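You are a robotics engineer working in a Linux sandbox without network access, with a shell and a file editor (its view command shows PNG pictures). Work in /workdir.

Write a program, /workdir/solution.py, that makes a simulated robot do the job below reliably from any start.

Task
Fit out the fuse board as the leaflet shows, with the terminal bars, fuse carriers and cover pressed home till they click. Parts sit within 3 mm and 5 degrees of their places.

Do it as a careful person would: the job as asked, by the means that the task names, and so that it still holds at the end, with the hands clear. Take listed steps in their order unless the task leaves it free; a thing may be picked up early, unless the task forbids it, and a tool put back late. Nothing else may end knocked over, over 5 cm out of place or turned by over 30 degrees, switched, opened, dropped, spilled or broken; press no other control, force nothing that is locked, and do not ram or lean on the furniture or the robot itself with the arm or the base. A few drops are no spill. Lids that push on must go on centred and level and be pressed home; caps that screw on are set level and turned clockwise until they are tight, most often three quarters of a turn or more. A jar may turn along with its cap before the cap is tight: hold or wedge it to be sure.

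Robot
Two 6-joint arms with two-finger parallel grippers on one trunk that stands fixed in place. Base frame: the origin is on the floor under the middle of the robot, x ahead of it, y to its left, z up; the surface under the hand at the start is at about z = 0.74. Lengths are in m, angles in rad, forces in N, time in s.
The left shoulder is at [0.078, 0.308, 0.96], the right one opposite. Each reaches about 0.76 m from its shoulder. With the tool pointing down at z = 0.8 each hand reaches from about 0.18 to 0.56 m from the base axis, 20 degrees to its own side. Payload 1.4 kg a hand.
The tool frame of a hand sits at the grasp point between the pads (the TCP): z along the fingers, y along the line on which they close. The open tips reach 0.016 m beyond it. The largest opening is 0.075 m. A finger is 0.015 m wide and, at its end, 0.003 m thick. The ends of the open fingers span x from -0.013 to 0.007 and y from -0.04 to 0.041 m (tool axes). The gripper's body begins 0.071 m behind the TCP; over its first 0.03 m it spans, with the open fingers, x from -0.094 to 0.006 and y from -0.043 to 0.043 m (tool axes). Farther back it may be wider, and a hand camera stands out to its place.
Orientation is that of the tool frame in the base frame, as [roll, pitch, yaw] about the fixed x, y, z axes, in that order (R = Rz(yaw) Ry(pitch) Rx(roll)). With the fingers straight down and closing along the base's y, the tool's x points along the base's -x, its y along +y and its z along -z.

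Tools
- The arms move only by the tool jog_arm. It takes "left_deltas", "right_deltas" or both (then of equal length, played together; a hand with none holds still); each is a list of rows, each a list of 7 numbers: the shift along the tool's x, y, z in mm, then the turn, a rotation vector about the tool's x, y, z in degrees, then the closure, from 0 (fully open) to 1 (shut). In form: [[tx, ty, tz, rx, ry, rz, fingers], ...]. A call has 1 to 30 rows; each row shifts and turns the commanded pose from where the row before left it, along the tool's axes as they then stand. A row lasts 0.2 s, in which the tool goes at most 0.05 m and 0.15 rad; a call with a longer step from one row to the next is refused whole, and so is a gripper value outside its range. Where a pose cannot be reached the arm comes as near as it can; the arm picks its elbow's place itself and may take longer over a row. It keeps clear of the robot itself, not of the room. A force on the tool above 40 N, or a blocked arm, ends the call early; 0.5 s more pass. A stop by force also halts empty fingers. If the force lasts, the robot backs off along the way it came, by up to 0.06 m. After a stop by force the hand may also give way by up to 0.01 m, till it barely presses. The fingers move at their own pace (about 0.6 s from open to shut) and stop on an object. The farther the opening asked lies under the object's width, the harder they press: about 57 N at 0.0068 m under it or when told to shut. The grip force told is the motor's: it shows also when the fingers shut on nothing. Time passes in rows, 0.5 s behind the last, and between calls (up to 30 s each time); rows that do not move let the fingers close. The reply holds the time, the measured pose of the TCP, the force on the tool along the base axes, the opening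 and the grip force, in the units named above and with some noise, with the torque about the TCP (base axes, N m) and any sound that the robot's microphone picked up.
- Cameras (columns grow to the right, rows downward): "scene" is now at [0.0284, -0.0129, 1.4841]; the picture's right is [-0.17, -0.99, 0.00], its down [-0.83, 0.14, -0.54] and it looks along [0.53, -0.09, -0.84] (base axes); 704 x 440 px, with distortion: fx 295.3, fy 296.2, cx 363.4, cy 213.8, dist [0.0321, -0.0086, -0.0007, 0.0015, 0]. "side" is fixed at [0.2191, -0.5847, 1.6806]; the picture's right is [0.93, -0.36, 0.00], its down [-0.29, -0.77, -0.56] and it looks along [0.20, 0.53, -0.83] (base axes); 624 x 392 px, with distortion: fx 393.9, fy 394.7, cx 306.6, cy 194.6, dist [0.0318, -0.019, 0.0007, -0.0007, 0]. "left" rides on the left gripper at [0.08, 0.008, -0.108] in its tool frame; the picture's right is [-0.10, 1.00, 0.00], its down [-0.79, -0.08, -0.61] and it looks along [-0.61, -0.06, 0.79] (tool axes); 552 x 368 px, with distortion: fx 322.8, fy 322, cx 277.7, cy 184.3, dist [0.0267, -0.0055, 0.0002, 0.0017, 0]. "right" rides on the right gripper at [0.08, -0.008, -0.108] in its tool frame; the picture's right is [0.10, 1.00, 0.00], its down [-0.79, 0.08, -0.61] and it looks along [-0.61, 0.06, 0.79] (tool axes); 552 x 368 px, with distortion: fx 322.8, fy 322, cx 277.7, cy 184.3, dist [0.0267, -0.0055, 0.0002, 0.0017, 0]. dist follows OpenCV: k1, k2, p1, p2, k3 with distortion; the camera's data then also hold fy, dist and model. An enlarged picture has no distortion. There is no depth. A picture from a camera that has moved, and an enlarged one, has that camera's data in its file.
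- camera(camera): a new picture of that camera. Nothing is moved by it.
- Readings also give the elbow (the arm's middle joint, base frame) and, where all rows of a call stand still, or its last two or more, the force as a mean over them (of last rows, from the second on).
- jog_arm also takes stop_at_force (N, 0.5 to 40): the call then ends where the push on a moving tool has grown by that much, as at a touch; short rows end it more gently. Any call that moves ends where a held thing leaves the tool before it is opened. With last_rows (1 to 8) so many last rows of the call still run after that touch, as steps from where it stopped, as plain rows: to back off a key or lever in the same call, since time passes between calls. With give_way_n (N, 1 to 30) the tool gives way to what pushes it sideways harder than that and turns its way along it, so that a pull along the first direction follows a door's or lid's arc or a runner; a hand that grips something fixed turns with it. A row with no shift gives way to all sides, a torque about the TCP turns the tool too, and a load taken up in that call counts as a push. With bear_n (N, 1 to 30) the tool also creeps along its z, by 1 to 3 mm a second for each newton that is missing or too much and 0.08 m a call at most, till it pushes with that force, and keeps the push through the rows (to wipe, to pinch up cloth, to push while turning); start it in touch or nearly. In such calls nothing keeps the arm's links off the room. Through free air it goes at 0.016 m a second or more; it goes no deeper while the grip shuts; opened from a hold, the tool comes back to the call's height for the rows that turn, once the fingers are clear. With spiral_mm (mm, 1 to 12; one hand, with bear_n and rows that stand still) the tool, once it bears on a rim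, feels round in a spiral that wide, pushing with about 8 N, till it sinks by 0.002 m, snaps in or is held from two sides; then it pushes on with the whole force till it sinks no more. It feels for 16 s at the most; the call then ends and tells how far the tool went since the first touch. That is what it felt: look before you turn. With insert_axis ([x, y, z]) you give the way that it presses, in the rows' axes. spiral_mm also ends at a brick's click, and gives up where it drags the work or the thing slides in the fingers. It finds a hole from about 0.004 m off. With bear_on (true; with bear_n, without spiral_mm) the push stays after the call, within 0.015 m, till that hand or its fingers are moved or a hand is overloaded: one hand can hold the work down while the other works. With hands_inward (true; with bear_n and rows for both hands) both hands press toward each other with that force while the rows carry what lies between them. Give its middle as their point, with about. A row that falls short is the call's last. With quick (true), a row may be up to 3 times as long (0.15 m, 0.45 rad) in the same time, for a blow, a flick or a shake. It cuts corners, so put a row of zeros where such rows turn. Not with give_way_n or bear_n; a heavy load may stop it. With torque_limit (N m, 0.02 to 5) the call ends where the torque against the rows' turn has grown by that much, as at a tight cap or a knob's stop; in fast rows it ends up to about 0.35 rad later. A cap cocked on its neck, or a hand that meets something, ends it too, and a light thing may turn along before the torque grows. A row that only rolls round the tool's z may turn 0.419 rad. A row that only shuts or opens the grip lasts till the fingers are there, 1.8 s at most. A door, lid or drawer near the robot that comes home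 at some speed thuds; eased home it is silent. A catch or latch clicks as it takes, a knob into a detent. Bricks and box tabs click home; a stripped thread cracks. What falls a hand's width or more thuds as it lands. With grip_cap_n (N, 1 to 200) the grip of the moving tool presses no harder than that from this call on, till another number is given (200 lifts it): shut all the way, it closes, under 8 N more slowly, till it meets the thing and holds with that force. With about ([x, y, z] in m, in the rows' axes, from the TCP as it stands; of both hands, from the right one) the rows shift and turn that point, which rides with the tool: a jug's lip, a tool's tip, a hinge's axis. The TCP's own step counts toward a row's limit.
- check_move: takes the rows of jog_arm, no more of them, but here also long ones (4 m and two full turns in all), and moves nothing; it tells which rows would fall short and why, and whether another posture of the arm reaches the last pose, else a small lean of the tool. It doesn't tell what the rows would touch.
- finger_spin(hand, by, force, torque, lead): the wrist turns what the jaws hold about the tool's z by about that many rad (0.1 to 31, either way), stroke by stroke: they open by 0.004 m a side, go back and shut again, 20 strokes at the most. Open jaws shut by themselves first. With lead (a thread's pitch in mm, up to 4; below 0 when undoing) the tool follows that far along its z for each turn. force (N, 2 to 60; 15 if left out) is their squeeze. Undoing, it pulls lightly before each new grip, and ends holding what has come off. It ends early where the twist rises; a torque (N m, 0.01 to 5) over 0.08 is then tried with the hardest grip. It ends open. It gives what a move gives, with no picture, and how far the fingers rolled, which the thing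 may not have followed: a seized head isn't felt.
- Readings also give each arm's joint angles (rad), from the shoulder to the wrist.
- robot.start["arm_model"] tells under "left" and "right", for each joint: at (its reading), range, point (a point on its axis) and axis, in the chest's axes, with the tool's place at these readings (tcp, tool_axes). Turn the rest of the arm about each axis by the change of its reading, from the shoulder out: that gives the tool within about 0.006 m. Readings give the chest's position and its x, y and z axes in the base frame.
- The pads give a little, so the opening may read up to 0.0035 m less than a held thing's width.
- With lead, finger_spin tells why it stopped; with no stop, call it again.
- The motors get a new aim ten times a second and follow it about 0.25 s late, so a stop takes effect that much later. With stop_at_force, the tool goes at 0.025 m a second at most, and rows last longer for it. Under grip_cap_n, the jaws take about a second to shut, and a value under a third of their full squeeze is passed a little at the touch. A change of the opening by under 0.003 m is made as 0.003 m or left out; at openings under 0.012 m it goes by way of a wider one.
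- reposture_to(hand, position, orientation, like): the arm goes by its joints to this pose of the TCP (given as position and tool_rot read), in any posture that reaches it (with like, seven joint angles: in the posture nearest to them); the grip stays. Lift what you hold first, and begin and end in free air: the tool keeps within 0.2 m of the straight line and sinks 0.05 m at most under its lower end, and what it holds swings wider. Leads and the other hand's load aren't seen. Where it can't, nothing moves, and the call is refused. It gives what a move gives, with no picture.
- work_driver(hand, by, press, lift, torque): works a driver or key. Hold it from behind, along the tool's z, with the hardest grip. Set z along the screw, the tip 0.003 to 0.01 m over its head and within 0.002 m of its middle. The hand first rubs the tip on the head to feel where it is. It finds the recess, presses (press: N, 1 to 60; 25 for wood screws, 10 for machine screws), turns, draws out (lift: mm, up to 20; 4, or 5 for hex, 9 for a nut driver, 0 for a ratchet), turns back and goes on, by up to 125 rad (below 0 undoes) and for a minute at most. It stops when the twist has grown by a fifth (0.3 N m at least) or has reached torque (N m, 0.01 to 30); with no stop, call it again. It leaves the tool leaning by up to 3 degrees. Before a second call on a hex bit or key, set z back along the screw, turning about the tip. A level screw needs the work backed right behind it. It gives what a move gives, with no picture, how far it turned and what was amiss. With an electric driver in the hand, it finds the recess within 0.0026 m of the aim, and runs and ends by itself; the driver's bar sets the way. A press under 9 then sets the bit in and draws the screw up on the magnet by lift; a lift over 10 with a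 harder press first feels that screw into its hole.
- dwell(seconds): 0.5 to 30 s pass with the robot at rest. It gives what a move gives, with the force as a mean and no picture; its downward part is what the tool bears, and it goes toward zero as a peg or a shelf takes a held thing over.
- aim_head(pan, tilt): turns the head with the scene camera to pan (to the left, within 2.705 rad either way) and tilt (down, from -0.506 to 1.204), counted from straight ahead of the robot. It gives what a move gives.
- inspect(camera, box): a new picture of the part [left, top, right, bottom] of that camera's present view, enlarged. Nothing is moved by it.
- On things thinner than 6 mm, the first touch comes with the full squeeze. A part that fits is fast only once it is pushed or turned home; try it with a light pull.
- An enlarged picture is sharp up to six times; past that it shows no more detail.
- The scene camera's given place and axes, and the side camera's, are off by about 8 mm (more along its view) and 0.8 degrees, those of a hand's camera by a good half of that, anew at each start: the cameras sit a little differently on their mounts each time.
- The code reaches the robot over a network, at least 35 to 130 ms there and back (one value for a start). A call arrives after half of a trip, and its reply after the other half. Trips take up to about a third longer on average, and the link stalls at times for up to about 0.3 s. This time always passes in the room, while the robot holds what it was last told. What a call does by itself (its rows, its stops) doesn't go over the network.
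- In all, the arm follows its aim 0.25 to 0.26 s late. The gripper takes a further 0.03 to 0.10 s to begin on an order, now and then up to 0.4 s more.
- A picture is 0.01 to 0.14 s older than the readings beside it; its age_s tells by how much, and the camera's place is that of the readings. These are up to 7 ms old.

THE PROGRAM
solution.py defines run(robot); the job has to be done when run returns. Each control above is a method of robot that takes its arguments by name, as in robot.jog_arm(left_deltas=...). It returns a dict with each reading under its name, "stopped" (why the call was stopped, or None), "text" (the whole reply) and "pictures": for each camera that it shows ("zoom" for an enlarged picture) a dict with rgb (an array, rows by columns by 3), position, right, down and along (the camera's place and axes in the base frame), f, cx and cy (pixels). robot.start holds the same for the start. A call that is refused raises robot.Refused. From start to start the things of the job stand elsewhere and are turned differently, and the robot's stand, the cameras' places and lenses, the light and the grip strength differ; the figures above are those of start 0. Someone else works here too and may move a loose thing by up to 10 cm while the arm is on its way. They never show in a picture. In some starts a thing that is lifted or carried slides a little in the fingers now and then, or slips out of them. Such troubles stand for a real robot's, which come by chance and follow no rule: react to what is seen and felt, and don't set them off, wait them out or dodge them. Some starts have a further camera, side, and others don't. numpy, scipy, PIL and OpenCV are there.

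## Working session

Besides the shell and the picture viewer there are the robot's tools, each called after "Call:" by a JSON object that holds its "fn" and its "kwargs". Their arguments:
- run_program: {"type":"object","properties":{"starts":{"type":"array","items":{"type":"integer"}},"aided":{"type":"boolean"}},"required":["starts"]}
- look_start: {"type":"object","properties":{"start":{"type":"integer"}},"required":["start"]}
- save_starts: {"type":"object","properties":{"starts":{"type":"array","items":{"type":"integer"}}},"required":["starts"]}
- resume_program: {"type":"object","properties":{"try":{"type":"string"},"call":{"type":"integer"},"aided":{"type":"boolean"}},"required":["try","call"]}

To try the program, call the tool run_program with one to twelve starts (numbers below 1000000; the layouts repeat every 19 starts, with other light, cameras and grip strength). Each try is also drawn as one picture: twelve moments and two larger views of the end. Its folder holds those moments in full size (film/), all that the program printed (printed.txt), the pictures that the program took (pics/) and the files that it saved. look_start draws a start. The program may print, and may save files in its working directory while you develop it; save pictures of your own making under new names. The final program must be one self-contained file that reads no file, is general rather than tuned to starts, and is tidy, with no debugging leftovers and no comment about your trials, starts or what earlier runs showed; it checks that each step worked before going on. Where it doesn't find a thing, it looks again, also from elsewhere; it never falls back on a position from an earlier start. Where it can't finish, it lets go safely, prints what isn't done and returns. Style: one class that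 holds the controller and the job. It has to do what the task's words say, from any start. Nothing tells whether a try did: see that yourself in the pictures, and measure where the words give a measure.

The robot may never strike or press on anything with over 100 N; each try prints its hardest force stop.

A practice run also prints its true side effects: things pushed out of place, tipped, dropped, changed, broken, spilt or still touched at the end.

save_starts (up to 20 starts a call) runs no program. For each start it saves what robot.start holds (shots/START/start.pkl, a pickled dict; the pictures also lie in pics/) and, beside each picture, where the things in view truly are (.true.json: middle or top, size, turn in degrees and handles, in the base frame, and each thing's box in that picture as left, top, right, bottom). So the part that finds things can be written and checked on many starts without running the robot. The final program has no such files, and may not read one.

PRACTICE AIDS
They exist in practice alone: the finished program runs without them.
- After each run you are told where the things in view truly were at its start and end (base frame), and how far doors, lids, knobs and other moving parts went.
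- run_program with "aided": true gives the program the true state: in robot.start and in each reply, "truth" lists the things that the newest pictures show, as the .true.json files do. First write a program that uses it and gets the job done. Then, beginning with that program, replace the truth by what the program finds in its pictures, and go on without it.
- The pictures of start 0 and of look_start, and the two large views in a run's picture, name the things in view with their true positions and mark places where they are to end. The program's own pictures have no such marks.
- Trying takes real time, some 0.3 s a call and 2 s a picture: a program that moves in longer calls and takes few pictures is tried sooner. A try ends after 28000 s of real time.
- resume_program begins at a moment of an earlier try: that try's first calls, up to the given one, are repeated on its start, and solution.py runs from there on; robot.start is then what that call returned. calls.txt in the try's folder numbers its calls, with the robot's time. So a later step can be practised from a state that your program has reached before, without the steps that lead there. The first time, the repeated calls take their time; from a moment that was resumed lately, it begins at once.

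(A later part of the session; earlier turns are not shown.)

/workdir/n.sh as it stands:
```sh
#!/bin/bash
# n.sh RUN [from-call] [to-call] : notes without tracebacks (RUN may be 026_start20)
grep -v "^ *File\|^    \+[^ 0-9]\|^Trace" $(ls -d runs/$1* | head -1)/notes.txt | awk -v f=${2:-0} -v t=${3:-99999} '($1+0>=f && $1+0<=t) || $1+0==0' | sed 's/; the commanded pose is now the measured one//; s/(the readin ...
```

Call:
{"fn": "run_program", "kwargs": {"starts": [57,58,61,64,66,69,73,75]}}

```text
start 57: the program ran to its end; ended at 743 s after 302 calls; force stops 0; side effects: none; picture: runs/029_start57/film.png
truly, at the start (base frame, m): green fuse shield middle [0.379, 0.273, 0.747], turned -100.0 degrees; red fuse shield middle [0.566, 0.333, 0.747], turned -104.0 degrees; white fuse shield middle [0.483, 0.4, 0.747], turned -65.0 degrees; blue fuse shield middle [0.379, 0.107, 0.747], turned -64.0 degrees; red fuse shield middle [0.527, 0.279, 0.747], turned -93.0 degrees; yellow fuse shield middle [0.382, 0.206, 0.747], turned -78.0 degrees; white fuse shield middle [0.483, 0.35, 0.747], turned -84.0 degrees; blue fuse shield middle [0.524, 0.22, 0.747], turned -96.0 degrees; green fuse carrier middle [0.429, -0.437, 0.767], turned -77.0 degrees; red fuse carrier middle [0.394, -0.285, 0.767], turned -77.0 degrees; white fuse carrier middle [0.484, -0.318, 0.767], turned -77.0 degrees; blue fuse carrier middle [0.418, -0.387, 0.767], turned -77.0 degrees; red fuse carrier middle [0.507, -0.419, 0.767], turned -77.0 degrees; yellow fuse carrier middle [0.472, -0.267, 0.767], turned -77.0 degrees; white fuse carrier middle [0.406, -0.336, 0.767], turned -77.0 degrees; blue fuse carrier middle [0.496, -0.369, 0.767], turned -77.0 degrees
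truly, at the end (base frame, m): green fuse shield middle [0.379, 0.273, 0.747], turned -100.0 degrees; red fuse shield middle [0.566, 0.333, 0.747], turned -104.0 degrees; white fuse shield middle [0.483, 0.4, 0.747], turned -65.0 degrees; blue fuse shield middle [0.379, 0.107, 0.747], turned -64.0 degrees; red fuse shield middle [0.527, 0.279, 0.747], turned -93.0 degrees; yellow fuse shield middle [0.382, 0.206, 0.747], turned -78.0 degrees; white fuse shield middle [0.483, 0.35, 0.747], turned -84.0 degrees; blue fuse shield middle [0.524, 0.22, 0.747], turned -96.0 degrees; green fuse carrier middle [0.429, -0.437, 0.767], turned -77.0 degrees; red fuse carrier middle [0.394, -0.285, 0.767], turned -77.0 degrees; white fuse carrier middle [0.484, -0.318, 0.767], turned -77.0 degrees; blue fuse carrier middle [0.418, -0.387, 0.767], turned -77.0 degrees; red fuse carrier middle [0.507, -0.419, 0.767], turned -77.0 degrees; yellow fuse carrier middle [0.472, -0.267, 0.767], turned -77.0 degrees; white fuse carrier middle [0.406, -0.336, 0.767], turned -77.0 degrees; blue fuse carrier middle [0.496, -0.369, 0.767], turned -77.0 degrees
terminal bar 1: the brass bar is not where it was
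terminal bar 2: the terminal bar 2 does not go in
terminal bar 2: the terminal bar 2 does not go in
terminal bar 2: the brass bar is not where it was
terminal bar 2: the brass bar is not where it was
terminal bar 2: the brass bar is not where it was
terminal bar 2: the brass bar is not where it was
Stopping: the terminal bar 2 could not be fitted.
Not done: terminal bar 1, terminal bar 2, green shield of way 1, red shield of way 2, white shield of way 3, blue shield of way 4, red shield of way 5, yellow shield of way 6, white shield of way 7, blue shield of way 8, green carrier of way 1, red carrier of way 2, white carrier of way 3, blue carrier of way 4, red carrier of way 5, yellow carrier of way 6, white carrier of way 7, blue carrier of way 8, cover.

start 58: the program ran to its end; ended at 1319 s after 657 calls; force stops 0; side effects: none; picture: runs/029_start58/film.png
truly, at the start (base frame, m): green fuse shield middle [0.368, 0.201, 0.747], turned -81.0 degrees; red fuse shield middle [0.545, 0.349, 0.747], turned -90.0 degrees; white fuse shield middle [0.436, 0.297, 0.747], turned -83.0 degrees; blue fuse shield middle [0.409, 0.144, 0.747], turned -102.0 degrees; red fuse shield middle [0.674, 0.167, 0.747], turned -88.0 degrees; yellow fuse shield middle [0.352, 0.286, 0.747], turned -118.0 degrees; white fuse shield middle [0.559, 0.44, 0.747], turned -86.0 degrees; blue fuse shield middle [0.565, 0.251, 0.747], turned -94.0 degrees; green fuse carrier middle [0.43, -0.413, 0.767], turned -84.0 degrees; red fuse carrier middle [0.415, -0.257, 0.767], turned -84.0 degrees; white fuse carrier middle [0.5, -0.301, 0.767], turned -84.0 degrees; blue fuse carrier middle [0.425, -0.361, 0.767], turned -84.0 degrees; red fuse carrier middle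 [0.51, -0.405, 0.767], turned -84.0 degrees; yellow fuse carrier middle [0.495, -0.25, 0.767], turned -84.0 degrees; white fuse carrier middle [0.42, -0.309, 0.767], turned -84.0 degrees; blue fuse carrier middle [0.505, -0.353, 0.767], turned -84.0 degrees
truly, at the end (base frame, m): 
white carrier of way 3: the white carrier of way 3 does not go in
white carrier of way 3: the white carrier of way 3 does not go in
white carrier of way 3: the white carrier of way 3 does not go in
white carrier of way 3: the white carrier cannot be got at
white carrier of way 3: the white carrier is not where it was
white carrier of way 3: the white carrier is not where it was
Stopping: the white carrier of way 3 could not be fitted.
Not done: green carrier of way 1, red carrier of way 2, white carrier of way 3, blue carrier of way 4, red carrier of way 5, yellow carrier of way 6, white carrier of way 7, blue carrier of way 8, cover.

start 61: the program ran to its end; ended at 1369 s after 683 calls; force stops 1, the hardest at 47 N; side effects: none; picture: runs/029_start61/film.png
truly, at the start (base frame, m): green fuse shield middle [0.397, 0.244, 0.747], turned -80.0 degrees; red fuse shield middle [0.591, 0.338, 0.747], turned -69.0 degrees; white fuse shield middle [0.396, 0.338, 0.747], turned -107.0 degrees; blue fuse shield middle [0.345, 0.158, 0.747], turned -62.0 degrees; red fuse shield middle [0.475, 0.255, 0.747], turned -88.0 degrees; yellow fuse shield middle [0.485, 0.298, 0.747], turned -91.0 degrees; white fuse shield middle [0.678, 0.357, 0.747], turned -72.0 degrees; blue fuse shield middle [0.439, 0.189, 0.747], turned -57.0 degrees; green fuse carrier middle [0.459, -0.413, 0.767], turned -92.0 degrees; red fuse carrier middle [0.464, -0.257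, 0.767], turned -92.0 degrees; white fuse carrier middle [0.542, -0.312, 0.767], turned -92.0 degrees; blue fuse carrier middle [0.46, -0.361, 0.767], turned -92.0 degrees; red fuse carrier middle [0.538, -0.416, 0.767], turned -92.0 degrees; yellow fuse carrier middle [0.544, -0.26, 0.767], turned -92.0 degrees; white fuse carrier middle [0.462, -0.309, 0.767], turned -92.0 degrees; blue fuse carrier middle [0.54, -0.364, 0.767], turned -92.0 degrees
truly, at the end (base frame, m): green fuse shield middle [0.528, 0.128, 0.788], turned -90.0 degrees; red fuse shield middle [0.528, 0.016, 0.788], turned -90.0 degrees; white fuse shield middle [0.528, 0.072, 0.788], turned -90.0 degrees; blue fuse shield middle [0.528, 0.044, 0.788], turned -90.0 degrees; red fuse shield middle [0.528, 0.1, 0.788], turned -90.0 degrees; yellow fuse shield middle [0.528, -0.012, 0.788], turned -90.0 degrees; white fuse shield middle [0.528, -0.04, 0.788], turned -90.0 degrees; blue fuse shield middle [0.528, -0.068, 0.788], turned -90.0 degrees; green fuse carrier middle [0.528, 0.128, 0.796], turned -90.0 degrees; red fuse carrier middle [0.528, 0.1, 0.796], turned -90.0 degrees; white fuse carrier middle [0.543, -0.313, 0.767], turned -92.0 degrees; blue fuse carrier middle [0.461, -0.361, 0.767], turned -92.0 degrees; red fuse carrier middle [0.538, -0.417, 0.767], turned -92.0 degrees; yellow fuse carrier middle [0.545, -0.261, 0.767], turned -92.0 degrees; white fuse carrier middle [0.528, 0.071, 0.796], turned -90.0 degrees; blue fuse carrier middle [0.527, 0.044, 0.801], turned -90.0 degrees
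red carrier of way 2: the red carrier of way 2 does not go in
green carrier of way 1: the green carrier of way 1 does not click
red carrier of way 2: the left arm was stopped: stopped in row 1 (left hand): the arm was blocked (hand on something outside); the commanded pose is now the measured one
white carrier of way 3: the left arm was stopped: stopped in row 1 (left hand): the arm was blocked (hand on something outside); the commanded pose is now the measured one
white carrier of way 3: the white carrier of way 3 does not click
white carrier of way 3: the white carrier of way 3 does not click
white carrier of way 3: the left arm was stopped: stopped in row 5 (left hand): the force on the tool passed its limit at 47 N (the readings are from after the stop); the commanded pose is now the measured one
white carrier of way 3: the white carrier of way 3 does not click
white carrier of way 3: the white carrier of way 3 does not click
Stopping: the white carrier of way 3 could not be fitted.
Not done: white carrier of way 3, blue carrier of way 4, red carrier of way 5, yellow carrier of way 6, white carrier of way 7, blue carrier of way 8, cover.

start 64: the program ran to its end; ended at 1518 s after 757 calls; force stops 0; side effects: none; picture: runs/029_start64/film.png
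truly, at the start (base frame, m): green fuse shield middle [0.4, 0.253, 0.747], turned -104.0 degrees; red fuse shield middle [0.544, 0.335, 0.747], turned -82.0 degrees; white fuse shield middle [0.536, 0.441, 0.747], turned -111.0 degrees; blue fuse shield middle [0.475, 0.239, 0.747], turned -112.0 degrees; red fuse shield middle [0.553, 0.288, 0.747], turned -90.0 degrees; yellow fuse shield middle [0.391, 0.349, 0.747], turned -72.0 degrees; white fuse shield middle [0.471, 0.369, 0.747], turned -70.0 degrees; blue fuse shield middle [0.559, 0.237, 0.747], turned -90.0 degrees; green fuse carrier middle [0.462, -0.404, 0.767], turned -76.0 degrees; red fuse carrier middle [0.426, -0.252, 0.767], turned -76.0 degrees; white fuse carrier middle [0.516, -0.284, 0.767], turned -76.0 degrees; blue fuse carrier middle [0.45, -0.353, 0.767], turned -76.0 degrees; red fuse carrier middle [0.54, -0.385, 0.767], turned -76.0 degrees; yellow fuse carrier middle [0.503, -0.233, 0.767], turned -76.0 degrees; white fuse carrier middle [0.438, -0.303, 0.767], turned -76.0 degrees; blue fuse carrier middle [0.528, -0.334, 0.767], turned -76.0 degrees
truly, at the end (base frame, m): green fuse shield middle [0.528, 0.128, 0.788], turned -90.0 degrees; red fuse shield middle [0.528, 0.016, 0.788], turned -90.0 degrees; white fuse shield middle [0.528, -0.04, 0.788], turned -90.0 degrees; blue fuse shield middle [0.528, 0.044, 0.788], turned -90.0 degrees; red fuse shield middle [0.528, 0.1, 0.788], turned -90.0 degrees; yellow fuse shield middle [0.528, -0.012, 0.788], turned -90.0 degrees; white fuse shield middle [0.528, 0.072, 0.788], turned -90.0 degrees; blue fuse shield middle [0.528, -0.068, 0.788], turned -90.0 degrees; green fuse carrier middle [0.528, 0.128, 0.796], turned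 -90.0 degrees; red fuse carrier middle [0.528, 0.017, 0.797], turned -90.0 degrees; white fuse carrier middle [0.528, -0.283, 0.766], turned -75.0 degrees; blue fuse carrier middle [0.434, -0.358, 0.767], turned -75.0 degrees; red fuse carrier middle [0.528, 0.1, 0.796], turned -90.0 degrees; yellow fuse carrier middle [0.527, -0.012, 0.798], turned -90.0 degrees; white fuse carrier middle [0.528, 0.071, 0.797], turned -90.0 degrees; blue fuse carrier middle [0.528, 0.045, 0.797], turned -90.0 degrees
terminal bar 1: the brass bar is not where it was
terminal bar 1: the terminal bar 1 does not go in
terminal bar 2: the brass bar is not where it was
white carrier of way 3: the white carrier of way 3 does not go in
white carrier of way 7: there is no white carrier to be seen
white carrier of way 7: the white carrier cannot be got at
white carrier of way 7: the white carrier cannot be got at
white carrier of way 7: the white carrier cannot be got at
white carrier of way 7: the white carrier cannot be got at
white carrier of way 7: the white carrier cannot be got at
Stopping: the white carrier of way 7 could not be fitted.
Not done: red carrier of way 5, yellow carrier of way 6, white carrier of way 7, blue carrier of way 8, cover.

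start 66: the program ran to its end; ended at 1477 s after 717 calls; force stops 1, the hardest at 44 N; side effects: none; picture: runs/029_start66/film.png
truly, at the start (base frame, m): green fuse shield middle [0.437, 0.285, 0.747], turned -84.0 degrees; red fuse shield middle [0.592, 0.341, 0.747], turned -78.0 degrees; white fuse shield middle [0.405, 0.413, 0.747], turned -85.0 degrees; blue fuse shield middle [0.407, 0.146, 0.747], turned -99.0 degrees; red fuse shield middle [0.469, 0.234, 0.747], turned -77.0 degrees; yellow fuse shield middle [0.463, 0.34, 0.747], turned -76.0 degrees; white fuse shield middle [0.519, 0.441, 0.747], turned -78.0 degrees; blue fuse shield middle [0.573, 0.229, 0.747], turned -104.0 degrees; green fuse carrier middle [0.398, -0.415, 0.767], turned -103.0 degrees; red fuse carrier middle [0.433, -0.263, 0.767], turned -103.0 degrees; white fuse carrier middle [0.499, -0.332, 0.767], turned -103.0 degrees; blue fuse carrier middle [0.41, -0.365, 0.767], turned -103.0 degrees; red fuse carrier middle [0.476, -0.433, 0.767], turned -103.0 degrees; yellow fuse carrier middle [0.511, -0.281, 0.767], turned -103.0 degrees; white fuse carrier middle [0.421, -0.314, 0.767], turned -103.0 degrees; blue fuse carrier middle [0.488, -0.382, 0.767], turned -103.0 degrees
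truly, at the end (base frame, m): green fuse shield middle [0.528, 0.128, 0.788], turned -90.0 degrees; red fuse shield middle [0.528, 0.016, 0.788], turned -90.0 degrees; white fuse shield middle [0.528, -0.04, 0.788], turned -90.0 degrees; blue fuse shield middle [0.528, 0.044, 0.788], turned -90.0 degrees; red fuse shield middle [0.528, 0.1, 0.788], turned -90.0 degrees; yellow fuse shield middle [0.528, -0.012, 0.788], turned -90.0 degrees; white fuse shield middle [0.528, 0.072, 0.788], turned -90.0 degrees; blue fuse shield middle [0.528, -0.068, 0.788], turned -90.0 degrees; green fuse carrier middle [0.528, 0.128, 0.796], turned -90.0 degrees; red fuse carrier middle [0.528, 0.099, 0.797], turned -90.0 degrees; white fuse carrier middle [0.528, 0.071, 0.796], turned -90.0 degrees; blue fuse carrier middle [0.527, 0.044, 0.797], turned -91.0 degrees; red fuse carrier middle [0.476, -0.433, 0.767], turned -103.0 degrees; yellow fuse carrier middle [0.51, -0.281, 0.767], turned -103.0 degrees; white fuse carrier middle [0.42, -0.314, 0.767], turned -103.0 degrees; blue fuse carrier middle [0.487, -0.382, 0.767], turned -103.0 degrees
terminal bar 1: the terminal bar 1 does not go in
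blue shield of way 8: the fingers do not get down beside the blue shield
red carrier of way 2: the red carrier is not where it was
green carrier of way 1: the green carrier of way 1 does not click
white carrier of way 3: the white carrier of way 3 does not click
white carrier of way 3: the left arm was stopped: stopped in row 5 (left hand): the force on the tool passed its limit at 44 N (the readings are from after the stop); the commanded pose is now the measured one
white carrier of way 3: the white carrier of way 3 does not click
white carrier of way 3: the white carrier of way 3 does not click
white carrier of way 3: the white carrier of way 3 does not click
white carrier of way 3: the white carrier of way 3 does not click
Stopping: the white carrier of way 3 could not be fitted.
Not done: white carrier of way 3, blue carrier of way 4, red carrier of way 5, yellow carrier of way 6, white carrier of way 7, blue carrier of way 8, cover.

start 69: the program ran to its end; ended at 2258 s after 1103 calls; force stops 0; side effects: none; picture: runs/029_start69/film.png
truly, at the start (base frame, m): green fuse shield middle [0.374, 0.182, 0.747], turned -119.0 degrees; red fuse shield middle [0.636, 0.235, 0.747], turned -126.0 degrees; white fuse shield middle [0.377, 0.415, 0.747], turned -113.0 degrees; blue fuse shield middle [0.49, 0.277, 0.747], turned -94.0 degrees; red fuse shield middle [0.638, 0.317, 0.747], turned -120.0 degrees; yellow fuse shield middle [0.372, 0.351, 0.747], turned -116.0 degrees; white fuse shield middle [0.59, 0.416, 0.747], turned -89.0 degrees; blue fuse shield middle [0.518, 0.217, 0.747], turned -79.0 degrees; green fuse carrier middle [0.351, -0.374, 0.767], turned -104.0 degrees; red fuse carrier middle [0.387, -0.223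, 0.767], turned -104.0 degrees; white fuse carrier middle [0.453, -0.292, 0.767], turned -104.0 degrees; blue fuse carrier middle [0.363, -0.324, 0.767], turned -104.0 degrees; red fuse carrier middle [0.428, -0.393, 0.767], turned -104.0 degrees; yellow fuse carrier middle [0.465, -0.242, 0.767], turned -104.0 degrees; white fuse carrier middle [0.375, -0.273, 0.767], turned -104.0 degrees; blue fuse carrier middle [0.441, -0.343, 0.767], turned -104.0 degrees
truly, at the end (base frame, m): green fuse shield middle [0.528, 0.128, 0.788], turned -90.0 degrees; red fuse shield middle [0.528, 0.1, 0.788], turned -90.0 degrees; white fuse shield middle [0.528, -0.04, 0.788], turned -90.0 degrees; blue fuse shield middle [0.528, 0.044, 0.788], turned -90.0 degrees; red fuse shield middle [0.528, 0.016, 0.788], turned -90.0 degrees; yellow fuse shield middle [0.528, -0.012, 0.788], turned -90.0 degrees; white fuse shield middle [0.528, 0.072, 0.788], turned -90.0 degrees; blue fuse shield middle [0.528, -0.068, 0.788], turned -90.0 degrees; green fuse carrier middle [0.528, 0.128, 0.796], turned -90.0 degrees; red fuse carrier middle [0.528, 0.099, 0.797], turned -90.0 degrees; white fuse carrier middle [0.528, -0.039, 0.796], turned -91.0 degrees; blue fuse carrier middle [0.528, 0.045, 0.797], turned -91.0 degrees; red fuse carrier middle [0.529, 0.018, 0.803], turned -90.0 degrees; yellow fuse carrier middle [0.527, -0.011, 0.798], turned -90.0 degrees; white fuse carrier middle [0.528, 0.072, 0.796], turned -90.0 degrees; blue fuse carrier middle [0.527, -0.068, 0.797], turned -91.0 degrees
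terminal bar 1: the terminal bar 1 does not go in
terminal bar 1: the terminal bar 1 does not go in
terminal bar 1: the brass bar is not where it was
terminal bar 1: the terminal bar 1 does not go in
red carrier of way 2: the red carrier is not where it was
red carrier of way 2: the red carrier is not where it was
white carrier of way 3: the white carrier of way 3 does not go in
green carrier of way 1: the green carrier of way 1 does not click
red carrier of way 5: the red carrier of way 5 does not click
red carrier of way 5: the red carrier of way 5 does not click
red carrier of way 5: the red carrier of way 5 does not click
red carrier of way 5: the red carrier of way 5 does not click
red carrier of way 5: the red carrier of way 5 does not click
red carrier of way 5: the red carrier of way 5 does not click
Stopping: the red carrier of way 5 could not be fitted.
Not done: red carrier of way 5, yellow carrier of way 6, blue carrier of way 8, cover.

start 73: the program ran to its end; ended at 458 s after 165 calls; force stops 0; side effects: none; picture: runs/029_start73/film.png
truly, at the start (base frame, m): green fuse shield middle [0.396, 0.202, 0.747], turned -81.0 degrees; red fuse shield middle [0.588, 0.346, 0.747], turned -80.0 degrees; white fuse shield middle [0.399, 0.262, 0.747], turned -79.0 degrees; blue fuse shield middle [0.385, 0.151, 0.747], turned -74.0 degrees; red fuse shield middle [0.484, 0.208, 0.747], turned -85.0 degrees; yellow fuse shield middle [0.487, 0.278, 0.747], turned -73.0 degrees; white fuse shield middle [0.525, 0.409, 0.747], turned -112.0 degrees; blue fuse shield middle [0.576, 0.248, 0.747], turned -59.0 degrees; green fuse carrier middle [0.499, -0.428, 0.767], turned -68.0 degrees; red fuse carrier middle [0.442,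 -0.283, 0.767], turned -68.0 degrees; white fuse carrier middle [0.535, -0.302, 0.767], turned -68.0 degrees; blue fuse carrier middle [0.48, -0.38, 0.767], turned -68.0 degrees; red fuse carrier middle [0.574, -0.398, 0.767], turned -68.0 degrees; yellow fuse carrier middle [0.516, -0.253, 0.767], turned -68.0 degrees; white fuse carrier middle [0.461, -0.331, 0.767], turned -68.0 degrees; blue fuse carrier middle [0.555, -0.35, 0.767], turned -68.0 degrees
truly, at the end (base frame, m): green fuse shield middle [0.396, 0.202, 0.747], turned -81.0 degrees; red fuse shield middle [0.588, 0.346, 0.747], turned -80.0 degrees; white fuse shield middle [0.399, 0.262, 0.747], turned -79.0 degrees; blue fuse shield middle [0.385, 0.151, 0.747], turned -74.0 degrees; red fuse shield middle [0.484, 0.208, 0.747], turned -85.0 degrees; yellow fuse shield middle [0.487, 0.278, 0.747], turned -73.0 degrees; white fuse shield middle [0.525, 0.409, 0.747], turned -112.0 degrees; blue fuse shield middle [0.576, 0.248, 0.747], turned -59.0 degrees; green fuse carrier middle [0.499, -0.428, 0.767], turned -68.0 degrees; red fuse carrier middle [0.442, -0.283, 0.767], turned -68.0 degrees; white fuse carrier middle [0.535, -0.302, 0.767], turned -68.0 degrees; blue fuse carrier middle [0.48, -0.38, 0.767], turned -68.0 degrees; red fuse carrier middle [0.574, -0.398, 0.767], turned -68.0 degrees; yellow fuse carrier middle [0.516, -0.253, 0.767], turned -68.0 degrees; white fuse carrier middle [0.461, -0.331, 0.767], turned -68.0 degrees; blue fuse carrier middle [0.555, -0.35, 0.767], turned -68.0 degrees
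terminal bar 1: the fingers do not get down beside the brass bar
terminal bar 1: the fingers do not get down beside the brass bar
terminal bar 1: the fingers do not get down beside the brass bar
terminal bar 1: the fingers do not get down beside the brass bar
terminal bar 1: the fingers do not get down beside the brass bar
terminal bar 1: the fingers do not get down beside the brass bar
Stopping: the terminal bar 1 could not be fitted.
Not done: terminal bar 1, terminal bar 2, green shield of way 1, red shield of way 2, white shield of way 3, blue shield of way 4, red shield of way 5, yellow shield of way 6, white shield of way 7, blue shield of way 8, green carrier of way 1, red carrier of way 2, white carrier of way 3, blue carrier of way 4, red carrier of way 5, yellow carrier of way 6, white carrier of way 7, blue carrier of way 8, cover.

start 75: the program ran to its end; ended at 377 s after 178 calls; force stops 0; side effects: pw terminal is still touched; picture: runs/029_start75/film.png
truly, at the start (base frame, m): green fuse shield middle [0.395, 0.204, 0.747], turned -76.0 degrees; red fuse shield middle [0.551, 0.335, 0.747], turned -84.0 degrees; white fuse shield middle [0.439, 0.407, 0.747], turned -110.0 degrees; blue fuse shield middle [0.458, 0.26, 0.747], turned -74.0 degrees; red fuse shield middle [0.538, 0.288, 0.747], turned -104.0 degrees; yellow fuse shield middle [0.46, 0.317, 0.747], turned -102.0 degrees; white fuse shield middle [0.539, 0.418, 0.747], turned -83.0 degrees; blue fuse shield middle [0.504, 0.214, 0.747], turned -86.0 degrees; green fuse carrier middle [0.46, -0.389, 0.767], turned -84.0 degrees; red fuse carrier middle [0.445, -0.234, 0.767], turned -84.0 degrees; white fuse carrier middle [0.53, -0.278, 0.767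], turned -84.0 degrees; blue fuse carrier middle [0.455, -0.337, 0.767], turned -84.0 degrees; red fuse carrier middle [0.54, -0.381, 0.767], turned -84.0 degrees; yellow fuse carrier middle [0.525, -0.226, 0.767], turned -84.0 degrees; white fuse carrier middle [0.45, -0.285, 0.767], turned -84.0 degrees; blue fuse carrier middle [0.535, -0.329, 0.767], turned -84.0 degrees
truly, at the end (base frame, m): green fuse shield middle [0.395, 0.204, 0.747], turned -76.0 degrees; red fuse shield middle [0.551, 0.335, 0.747], turned -84.0 degrees; white fuse shield middle [0.439, 0.407, 0.747], turned -110.0 degrees; blue fuse shield middle [0.458, 0.26, 0.747], turned -74.0 degrees; red fuse shield middle [0.538, 0.288, 0.747], turned -104.0 degrees; yellow fuse shield middle [0.46, 0.317, 0.747], turned -102.0 degrees; white fuse shield middle [0.539, 0.418, 0.747], turned -83.0 degrees; blue fuse shield middle [0.504, 0.214, 0.747], turned -86.0 degrees; green fuse carrier middle [0.46, -0.389, 0.767], turned -84.0 degrees; red fuse carrier middle [0.445, -0.234, 0.767], turned -84.0 degrees; white fuse carrier middle [0.53, -0.278, 0.767], turned -84.0 degrees; blue fuse carrier middle [0.455, -0.337, 0.767], turned -84.0 degrees; red fuse carrier middle [0.54, -0.381, 0.767], turned -84.0 degrees; yellow fuse carrier middle [0.525, -0.226, 0.767], turned -84.0 degrees; white fuse carrier middle [0.45, -0.285, 0.767], turned -84.0 degrees; blue fuse carrier middle [0.535, -0.329, 0.767], turned -84.0 degrees
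terminal bar 2: the terminal bar 2 does not go in
terminal bar 2: the right arm cannot reach [ 697. -349.  784.]
terminal bar 2: the right arm cannot reach [ 697. -349.  784.]
terminal bar 2: the right arm cannot reach [ 697. -349.  784.]
terminal bar 2: the right arm cannot reach [ 697. -349.  784.]
terminal bar 2: the right arm cannot reach [ 697. -349.  784.]
Stopping: the terminal bar 2 could not be fitted.
Not done: terminal bar 1, terminal bar 2, green shield of way 1, red shield of way 2, white shield of way 3, blue shield of way 4, red shield of way 5, yellow shield of way 6, white shield of way 7, blue shield of way 8, green carrier of way 1, red carrier of way 2, white carrier of way 3, blue carrier of way 4, red carrier of way 5, yellow carrier of way 6, white carrier of way 7, blue carrier of way 8, cover.
```

```bash
cd /workdir
./n.sh 029_start69 38 135 | grep -v "settle\|checkpoint"
```

```text
  40    96 loose 0.64 0.95 [0.8 1.7 -0.0 0.0 -0.0 -0.0]
  42    99 loose 0.59 0.96 [-0.2 0.1 -0.5 0.0 0.0 0.0]
  44   104 gripped [-0.0 0.4 2.5] 9.10
  46   106 held 0.58 0.85 [0.2 -0.7 1.4 -1.9 0.1 0.1]
  53   124 bear 2 (0, 0) [-1.2 -0.4 2.7] [0.2 1.5 4.2] [-0.1 -0.2 -0.1] False
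  54   125 eased [0.8 0.8 4.3]
  56   129 == terminal bar 1 left -10 0 0 24.00 35.50
  62   147 loose 0.65 1.00 [6.2 -1.2 2.1 0.0 -0.1 -0.4]
  64   150 loose 0.56 0.98 [-0.7 -1.4 -1.5 -0.1 -0.0 -0.4]
  66   155 gripped [0.6 0.1 1.6] 9.20
  68   157 held 0.62 1.00 [0.0 -1.3 2.0 -0.7 -0.1 -0.2]
  73   165 held 0.76 0.89 [0.3 0.1 0.1 -0.1 0.1 -0.0]
  73   165 board 0.85 0.57 [0.8 -0.4 -0.8 0.0 0.1 0.1] [0.3 0.2 0.5 0.3 0.2 0.1]
  75   168 held 0.79 0.86 [0.1 -0.9 -0.0 2.4 0.0 0.1]
  75   168 board 0.86 0.56 [0.3 0.2 -0.7 0.2 0.1 0.0] [0.2 0.2 0.3 0.2 0.1 0.1]
  75   168 off [2.0 -1.4 14.9 2.3 -0.2 0.0]
  81   181 bear 4 (0, 0) [-1.1 -0.3 4.7] [0.7 0.2 5.5] [0.3 -0.1 0.3] False
  83   184 held 0.81 0.91 [0.0 -1.0 -0.1 0.2 0.0 0.0]
  83   184 board 0.83 0.61 [0.5 0.2 -0.2 0.0 -0.0 0.2] [0.4 0.2 0.3 0.2 0.2 0.1]
  85   187 held 0.77 0.79 [0.0 -0.0 -0.0 0.1 0.0 -0.0]
  85   187 held 0.79 0.96 [0.0 3.4 0.4 2.3 0.0 0.1]
  85   187 board 0.81 0.63 [0.2 -0.1 -0.3 -0.0 -0.1 0.1] [0.3 0.1 0.3 0.2 0.1 0.1]
  85   187 off [3.7 3.4 14.4 2.5 -0.0 -0.0]
  88   194 bear 4 (0, 0) [0.3 0.5 6.2] [0.6 0.3 7.8] [0.2 -0.0 0.4] False
  90   197 held 0.80 0.90 [0.0 -0.0 0.0 0.2 0.0 -0.1]
  90   197 board 0.85 0.66 [-0.4 0.1 0.2 -0.0 -0.1 0.1] [0.3 0.1 0.3 0.2 0.1 0.1]
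  96   207 held 0.79 0.87 [0.0 0.0 0.0 -0.0 0.0 0.0]
  96   207 board 0.83 0.64 [-0.5 -0.3 0.0 -0.1 -0.0 -0.0] [0.2 0.1 0.2 0.2 0.1 0.1]
  96   207 off [2.7 1.5 11.0 0.2 0.1 0.0]
 102   220 bear 4 (0, 0) [2.1 -0.3 6.4] [1.2 0.8 7.8] [0.3 -0.2 0.3] False
 104   223 held 0.73 0.90 [0.0 0.0 0.0 0.0 0.0 -0.0]
 104   223 board 0.83 0.61 [-0.9 -1.3 -1.0 0.1 -0.1 -0.1] [0.4 0.2 0.3 0.2 0.1 0.1]
 106   226 held 0.70 0.90 [-0.0 -0.1 -0.1 -0.3 -0.0 0.2]
 106   226 board 0.83 0.65 [-1.3 1.0 0.9 -0.1 -0.2 -0.0] [0.3 0.1 0.2 0.2 0.1 0.1]
 106   226 off [2.5 1.1 12.2 -0.1 0.1 0.3]
 108   231 bear 4 (0, 0) [7.4 -1.8 5.4] [0.9 0.8 7.9] [0.4 -0.1 0.3] False
 110   234 held 0.79 0.90 [0.0 -0.0 -0.0 0.2 0.0 -0.1]
 110   234 board 0.86 0.66 [-0.2 -0.6 -0.4 0.1 -0.1 -0.0] [0.3 0.1 0.3 0.2 0.1 0.1]
 113   238 held 0.78 0.88 [-0.0 -0.0 -0.0 -0.1 -0.0 0.1]
 113   238 board 0.85 0.65 [-0.3 -0.0 0.2 -0.0 -0.1 -0.1] [0.4 0.1 0.2 0.2 0.1 0.1]
 113   238 off [2.6 -0.1 12.8 0.0 0.1 0.1]
 115   244 bear 4 (0, 0) [4.4 -0.8 4.9] [0.9 0.5 7.5] [0.3 -0.1 0.1] False
 115   244 MISHAP the terminal bar 1 does not go in
 121   258 bear 2 (0, 0) [-0.9 0.4 2.9] [0.7 -0.5 5.7] [-0.0 -0.2 0.2] False
 122   259 eased [0.2 -0.9 5.6]
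 131   273 survey 19 of 19
 132   294 == terminal bar 1 left -10 0 0 24.00 26.01
```

```bash
cd /workdir && ls && wc -l src/*.py
```

```text
build.py
devbase.py
exp.py
kin.py
main.py
n.sh
pics
resume.py
runs
shots
show.py
solution.py
src
start0
tmp
util.py
vis.py
visdev.py
   90 src/a_head.py
  117 src/b_models.py
  251 src/c_vision.py
  112 src/d_find.py
   56 src/dev.py
  186 src/e_arm.py
  629 src/f_job.py
 1441 total
```

```bash
cd /workdir && cat src/a_head.py src/b_models.py
```

```text
"""Fits out the fuse board: terminal bars, shields, fuse carriers and cover, in the leaflet's order.

The head camera finds the board and the loose parts. The hand cameras then fit box models of
the board and the parts to their pictures, which guides each grip and each insertion and
teaches the program how far the soft arms are from their readings.
Lengths are in mm and poses are 4x4 matrices, in the base frame unless said otherwise.
"""
from contextlib import suppress
from functools import cache
from itertools import product
from types import SimpleNamespace as Record

import cv2
import numpy as np
from scipy.optimize import least_squares
from scipy.spatial.transform import Rotation

TABLE_Z = 740.0


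# ---------------------------------------------------------------- poses

def turn(vector):
    return cv2.Rodrigues(np.array(vector, float))[0]


def frame(position=(0, 0, 0), axes=None):
    pose = np.eye(4)
    pose[:3, 3] = position
    if axes is not None:
        pose[:3, :3] = axes
    return pose


def spin(x=0.0, y=0.0, z=0.0):
    """A pure turn by a rotation vector in degrees."""
    return frame(axes=turn(np.radians([x, y, z])))


def raised(pose, height):
    return frame((0, 0, height)) @ pose


def inverse(pose):
    return frame(-pose[:3, :3].T @ pose[:3, 3], pose[:3, :3].T)


def apply(pose, points):
    return np.asarray(points, float) @ pose[:3, :3].T + pose[:3, 3]


def step(twist):
    return frame(twist[:3], turn(twist[3:]))


def between(a, b):
    """The shift and the rotation vector that lead from pose a to pose b, in a's axes."""
    axes = a[:3, :3].T
    return np.r_[axes @ (b[:3, 3] - a[:3, 3]), Rotation.from_matrix(axes @ b[:3, :3]).as_rotvec()]


def spread(shift, degrees):
    """Covariance of a pose from its standard deviations."""
    return np.diag(np.r_[np.broadcast_to(shift, 3), np.radians(np.broadcast_to(degrees, 3))] ** 2)


def carried(cov, pose):
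    """The covariance of a frame with this pose, expressed in the frame that the pose is given in."""
    adjoint = np.kron(np.eye(2), pose[:3, :3])
    adjoint[:3, 3:] = np.cross(pose[:3, 3], pose[:3, :3].T).T
    return adjoint @ cov @ adjoint.T


def heading(pose):
    return np.degrees(np.arctan2(pose[1, 0], pose[0, 0]))


def levelled(pose, height=None):
    """A pose with the same heading but no tilt, at the same or a given height."""
    return frame((*pose[:2, 3], pose[2, 3] if height is None else height)) @ spin(z=heading(pose))


def both_ways(angles):
    return (0, *(sign * angle for angle in angles for sign in (-1, 1)))


def cheapest(plans):
    return min(filter(None, plans), key=lambda plan: plan.cost, default=None)


# ---------------------------------------------------------------- what the things look like

RGB = dict(table=(155, 160, 152), wood=(185, 145, 85), housing=(75, 58, 52), frame=(45, 30, 25),
           cream=(225, 220, 185), paper=(240, 238, 215), brass=(205, 160, 55), brown=(75, 45, 35),
           green=(40, 130, 50), red=(190, 35, 30), white=(235, 235, 225), blue=(40, 60, 170),
           yellow=(225, 190, 30), clear=(125, 138, 132))
WAY_COLOURS = ("green", "red", "white", "blue", "red", "yellow", "white", "blue")

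# The board's frame: x to the right, y away from the robot, z up from the table.
WAYS_X, WAYS_Y, WAY_PITCH, WAYS_TOP = -30.0, -12.6, 28.0, 45.9
CLIPS_X, CLIPS_Y, CLIPS_TOP = (-90.0, 30.0), 52.3, 45.5
HOUSING_TOP, POCKET_FLOOR = 35.5, 41.0

# A part's frame stands under the middle of its body, and the fingers close along its x.
# size: the body (the cover's handle), which begins at the height `base`; below: how far it
# reaches under its frame; weight: in N; tip: the fingertips' height in a grip; rolls, skews: by
# how much the closing fingers may have to tip and turn it; lean, tilts: the most that the hand
# may lean and how the part may be tilted while it is fitted; entry: the height over its seat at
# which it clears all rims; caught: the height under which it has surely entered; pushes: in N;
# release: how far the fingers open beside it in its seat.
KINDS = dict(
    bar=Record(size=(10.0, 80.0, 14.0), base=0.0, below=0.0, radius=0.3, weight=0.8,
               tip=5.0, rolls=(8, 14, 20), skews=(20, 35, 50), lean=35, tilts=(4, 8, 12),
               entry=7.0, caught=3.3, pushes=(), release=10),
    shield=Record(size=(22.0, 52.0, 14.0), base=0.0, below=0.0, radius=0.0, weight=0.1,
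                  tip=6.5, rolls=(), skews=(15, 30), lean=40, tilts=(),
                  entry=7.0, caught=3.3, pushes=(), release=3),
    carrier=Record(size=(20.0, 46.0, 22.0), base=0.0, below=16.0, radius=1.5, weight=0.2,
                   tip=8.0, rolls=(), skews=(), lean=52, tilts=(),
                   entry=16.0, caught=13.0, pushes=(11, 17), release=6),
    cover=Record(size=(60.5, 9.5, 16.5), base=45.0, below=0.0, radius=1.0, weight=0.6,
                 tip=48.0, rolls=(), skews=(), lean=30, tilts=(),
                 entry=41.5, caught=6.0, pushes=(9, 15), release=6))
COVER_SIZE = (237.0, 68.0, 45.0)
RACK_TOP = 24.0
LEAFLET_SLOPE = 58.3


def block(x, y, z, size, colour, radius=0.0, weight=1.0):
    """A box that stands on the point x, y, z; its weight tells how much its edges count in a fit."""
    span = [(x - size[0] / 2, x + size[0] / 2), (y - size[1] / 2, y + size[1] / 2), (z, z + size[2])]
    return span, RGB[colour], radius, weight


def solid(blocks):
    span, colour, radius, weight = (np.array(column, float) for column in zip(*blocks))
    return Record(span=span, colour=colour, radius=radius, weight=weight)


def corners(model):
    return np.concatenate([model.span[:, (0, 1, 2), sides] for sides in product((0, 1), repeat=3)])


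def part_blocks(kind, colour):
    shape = KINDS[kind]
    blocks = [block(0, 0, shape.base, shape.size, colour, shape.radius)]
    if kind == "carrier":
        blocks += [block(0, y, -shape.below, (6, 2, shape.below), "brass", weight=0) for y in (-14, 14)]
    if kind == "cover":
        blocks.append(block(0, 0, 0, COVER_SIZE, "clear", weight=0))
    return blocks


def board_blocks():
    top = HOUSING_TOP
    blocks = [block(0, 0, 0, (360.7, 170.1, 11.3), "wood"),
              block(0, 0, 8, (318.6, 142.7, top - 8), "housing", 2),
              block(WAYS_X, -57.7, top, (224, 18.2, 0.1), "paper"),
              block(128, -54.7, top, (42.3, 10.2, 0.1), "paper"),
              block(128, -9.8, top - 3, (39.9, 60.1, 15.2), "cream", 2),
              block(128, -16, top + 12, (18, 12, 10), "red", 1, 0),
              block(WAYS_X, WAYS_Y, top, (229.2, 59.4, WAYS_TOP - top), "frame", weight=0.3)]
    for x in CLIPS_X:
        blocks.append(block(x, CLIPS_Y, top, (83.4, 11, 2.9), "cream"))
        for end in (-1, 1):
            blocks.append(block(x + end * 43.1, CLIPS_Y, top, (2.8, 19, CLIPS_TOP - top), "cream"))
            blocks += [block(x + end * 34.8, CLIPS_Y + side * 8.1, top, (13.8, 2.8, CLIPS_TOP - top), "cream")
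                       for side in (-1, 1)]
    return blocks


def leaflet_blocks():
    """The leaflet lying flat, from the middle of its lower edge, with its largest patches of print."""
    patches = ((100, 44, 146, 68), (-103, 49, 125, 50), (-154, 227, 80, 32), (-60, 122, 300, 36), (115, 207, 170, 42))
    return [block(0, 150.5, -3, (423, 301, 3), "paper"),
            *(block(x, y, 0, (width, height, 0.1), "housing" if n < 3 else "table", weight=float(n == 0))
              for n, (x, y, width, height) in enumerate(patches))]


def seats():
    """The parts' places on the board, in the leaflet's order and with the numbers of its steps."""
    def seat(number, name, kind, colour, position, yaw=0):
        return Record(step=number, name=name, kind=kind, colour=colour, pose=frame(position) @ spin(z=yaw),
                      filled=False, done=False)
    ways = [(n, colour, WAYS_X + WAY_PITCH * (n - 3.5)) for n, colour in enumerate(WAY_COLOURS)]
    return ([seat(2, f"terminal bar {n + 1}", "bar", "brass", (x, CLIPS_Y, HOUSING_TOP + 2.9), 90)
             for n, x in enumerate(CLIPS_X)]
            + [seat(3 + n // 4, f"{colour} shield of way {n + 1}", "shield", colour, (x, WAYS_Y, POCKET_FLOOR))
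               for n, colour, x in ways]
            + [seat(5 + n // 4, f"{colour} carrier of way {n + 1}", "carrier", colour, (x, WAYS_Y, POCKET_FLOOR + 14))
               for n, colour, x in ways]
            + [seat(7, "cover", "cover", "brown", (WAYS_X, WAYS_Y, HOUSING_TOP))])


def top_of(kind):
    return KINDS[kind].base + KINDS[kind].size[2]


# The hand in its tool frame. A finger is two convex pieces, with y counted from its pad.
FINGER = (np.array([(6, 0, 15.5), (6, 3, 15.5), (-6, 0, 15.5), (-6, 3, 15.5),
                    (6, 0, -12), (6, 8, -12), (-33, 0, -12)]),
          np.array([(6, 0, -12), (6, 8, -12), (-33, 0, -12),
                    (9, 25, -58), (9, 25, -75), (-80, -1, -60), (6, 0, -75)]))
APEX = np.array([6, 1.67, 15.5])
FULL_OPENING = 75.0
```

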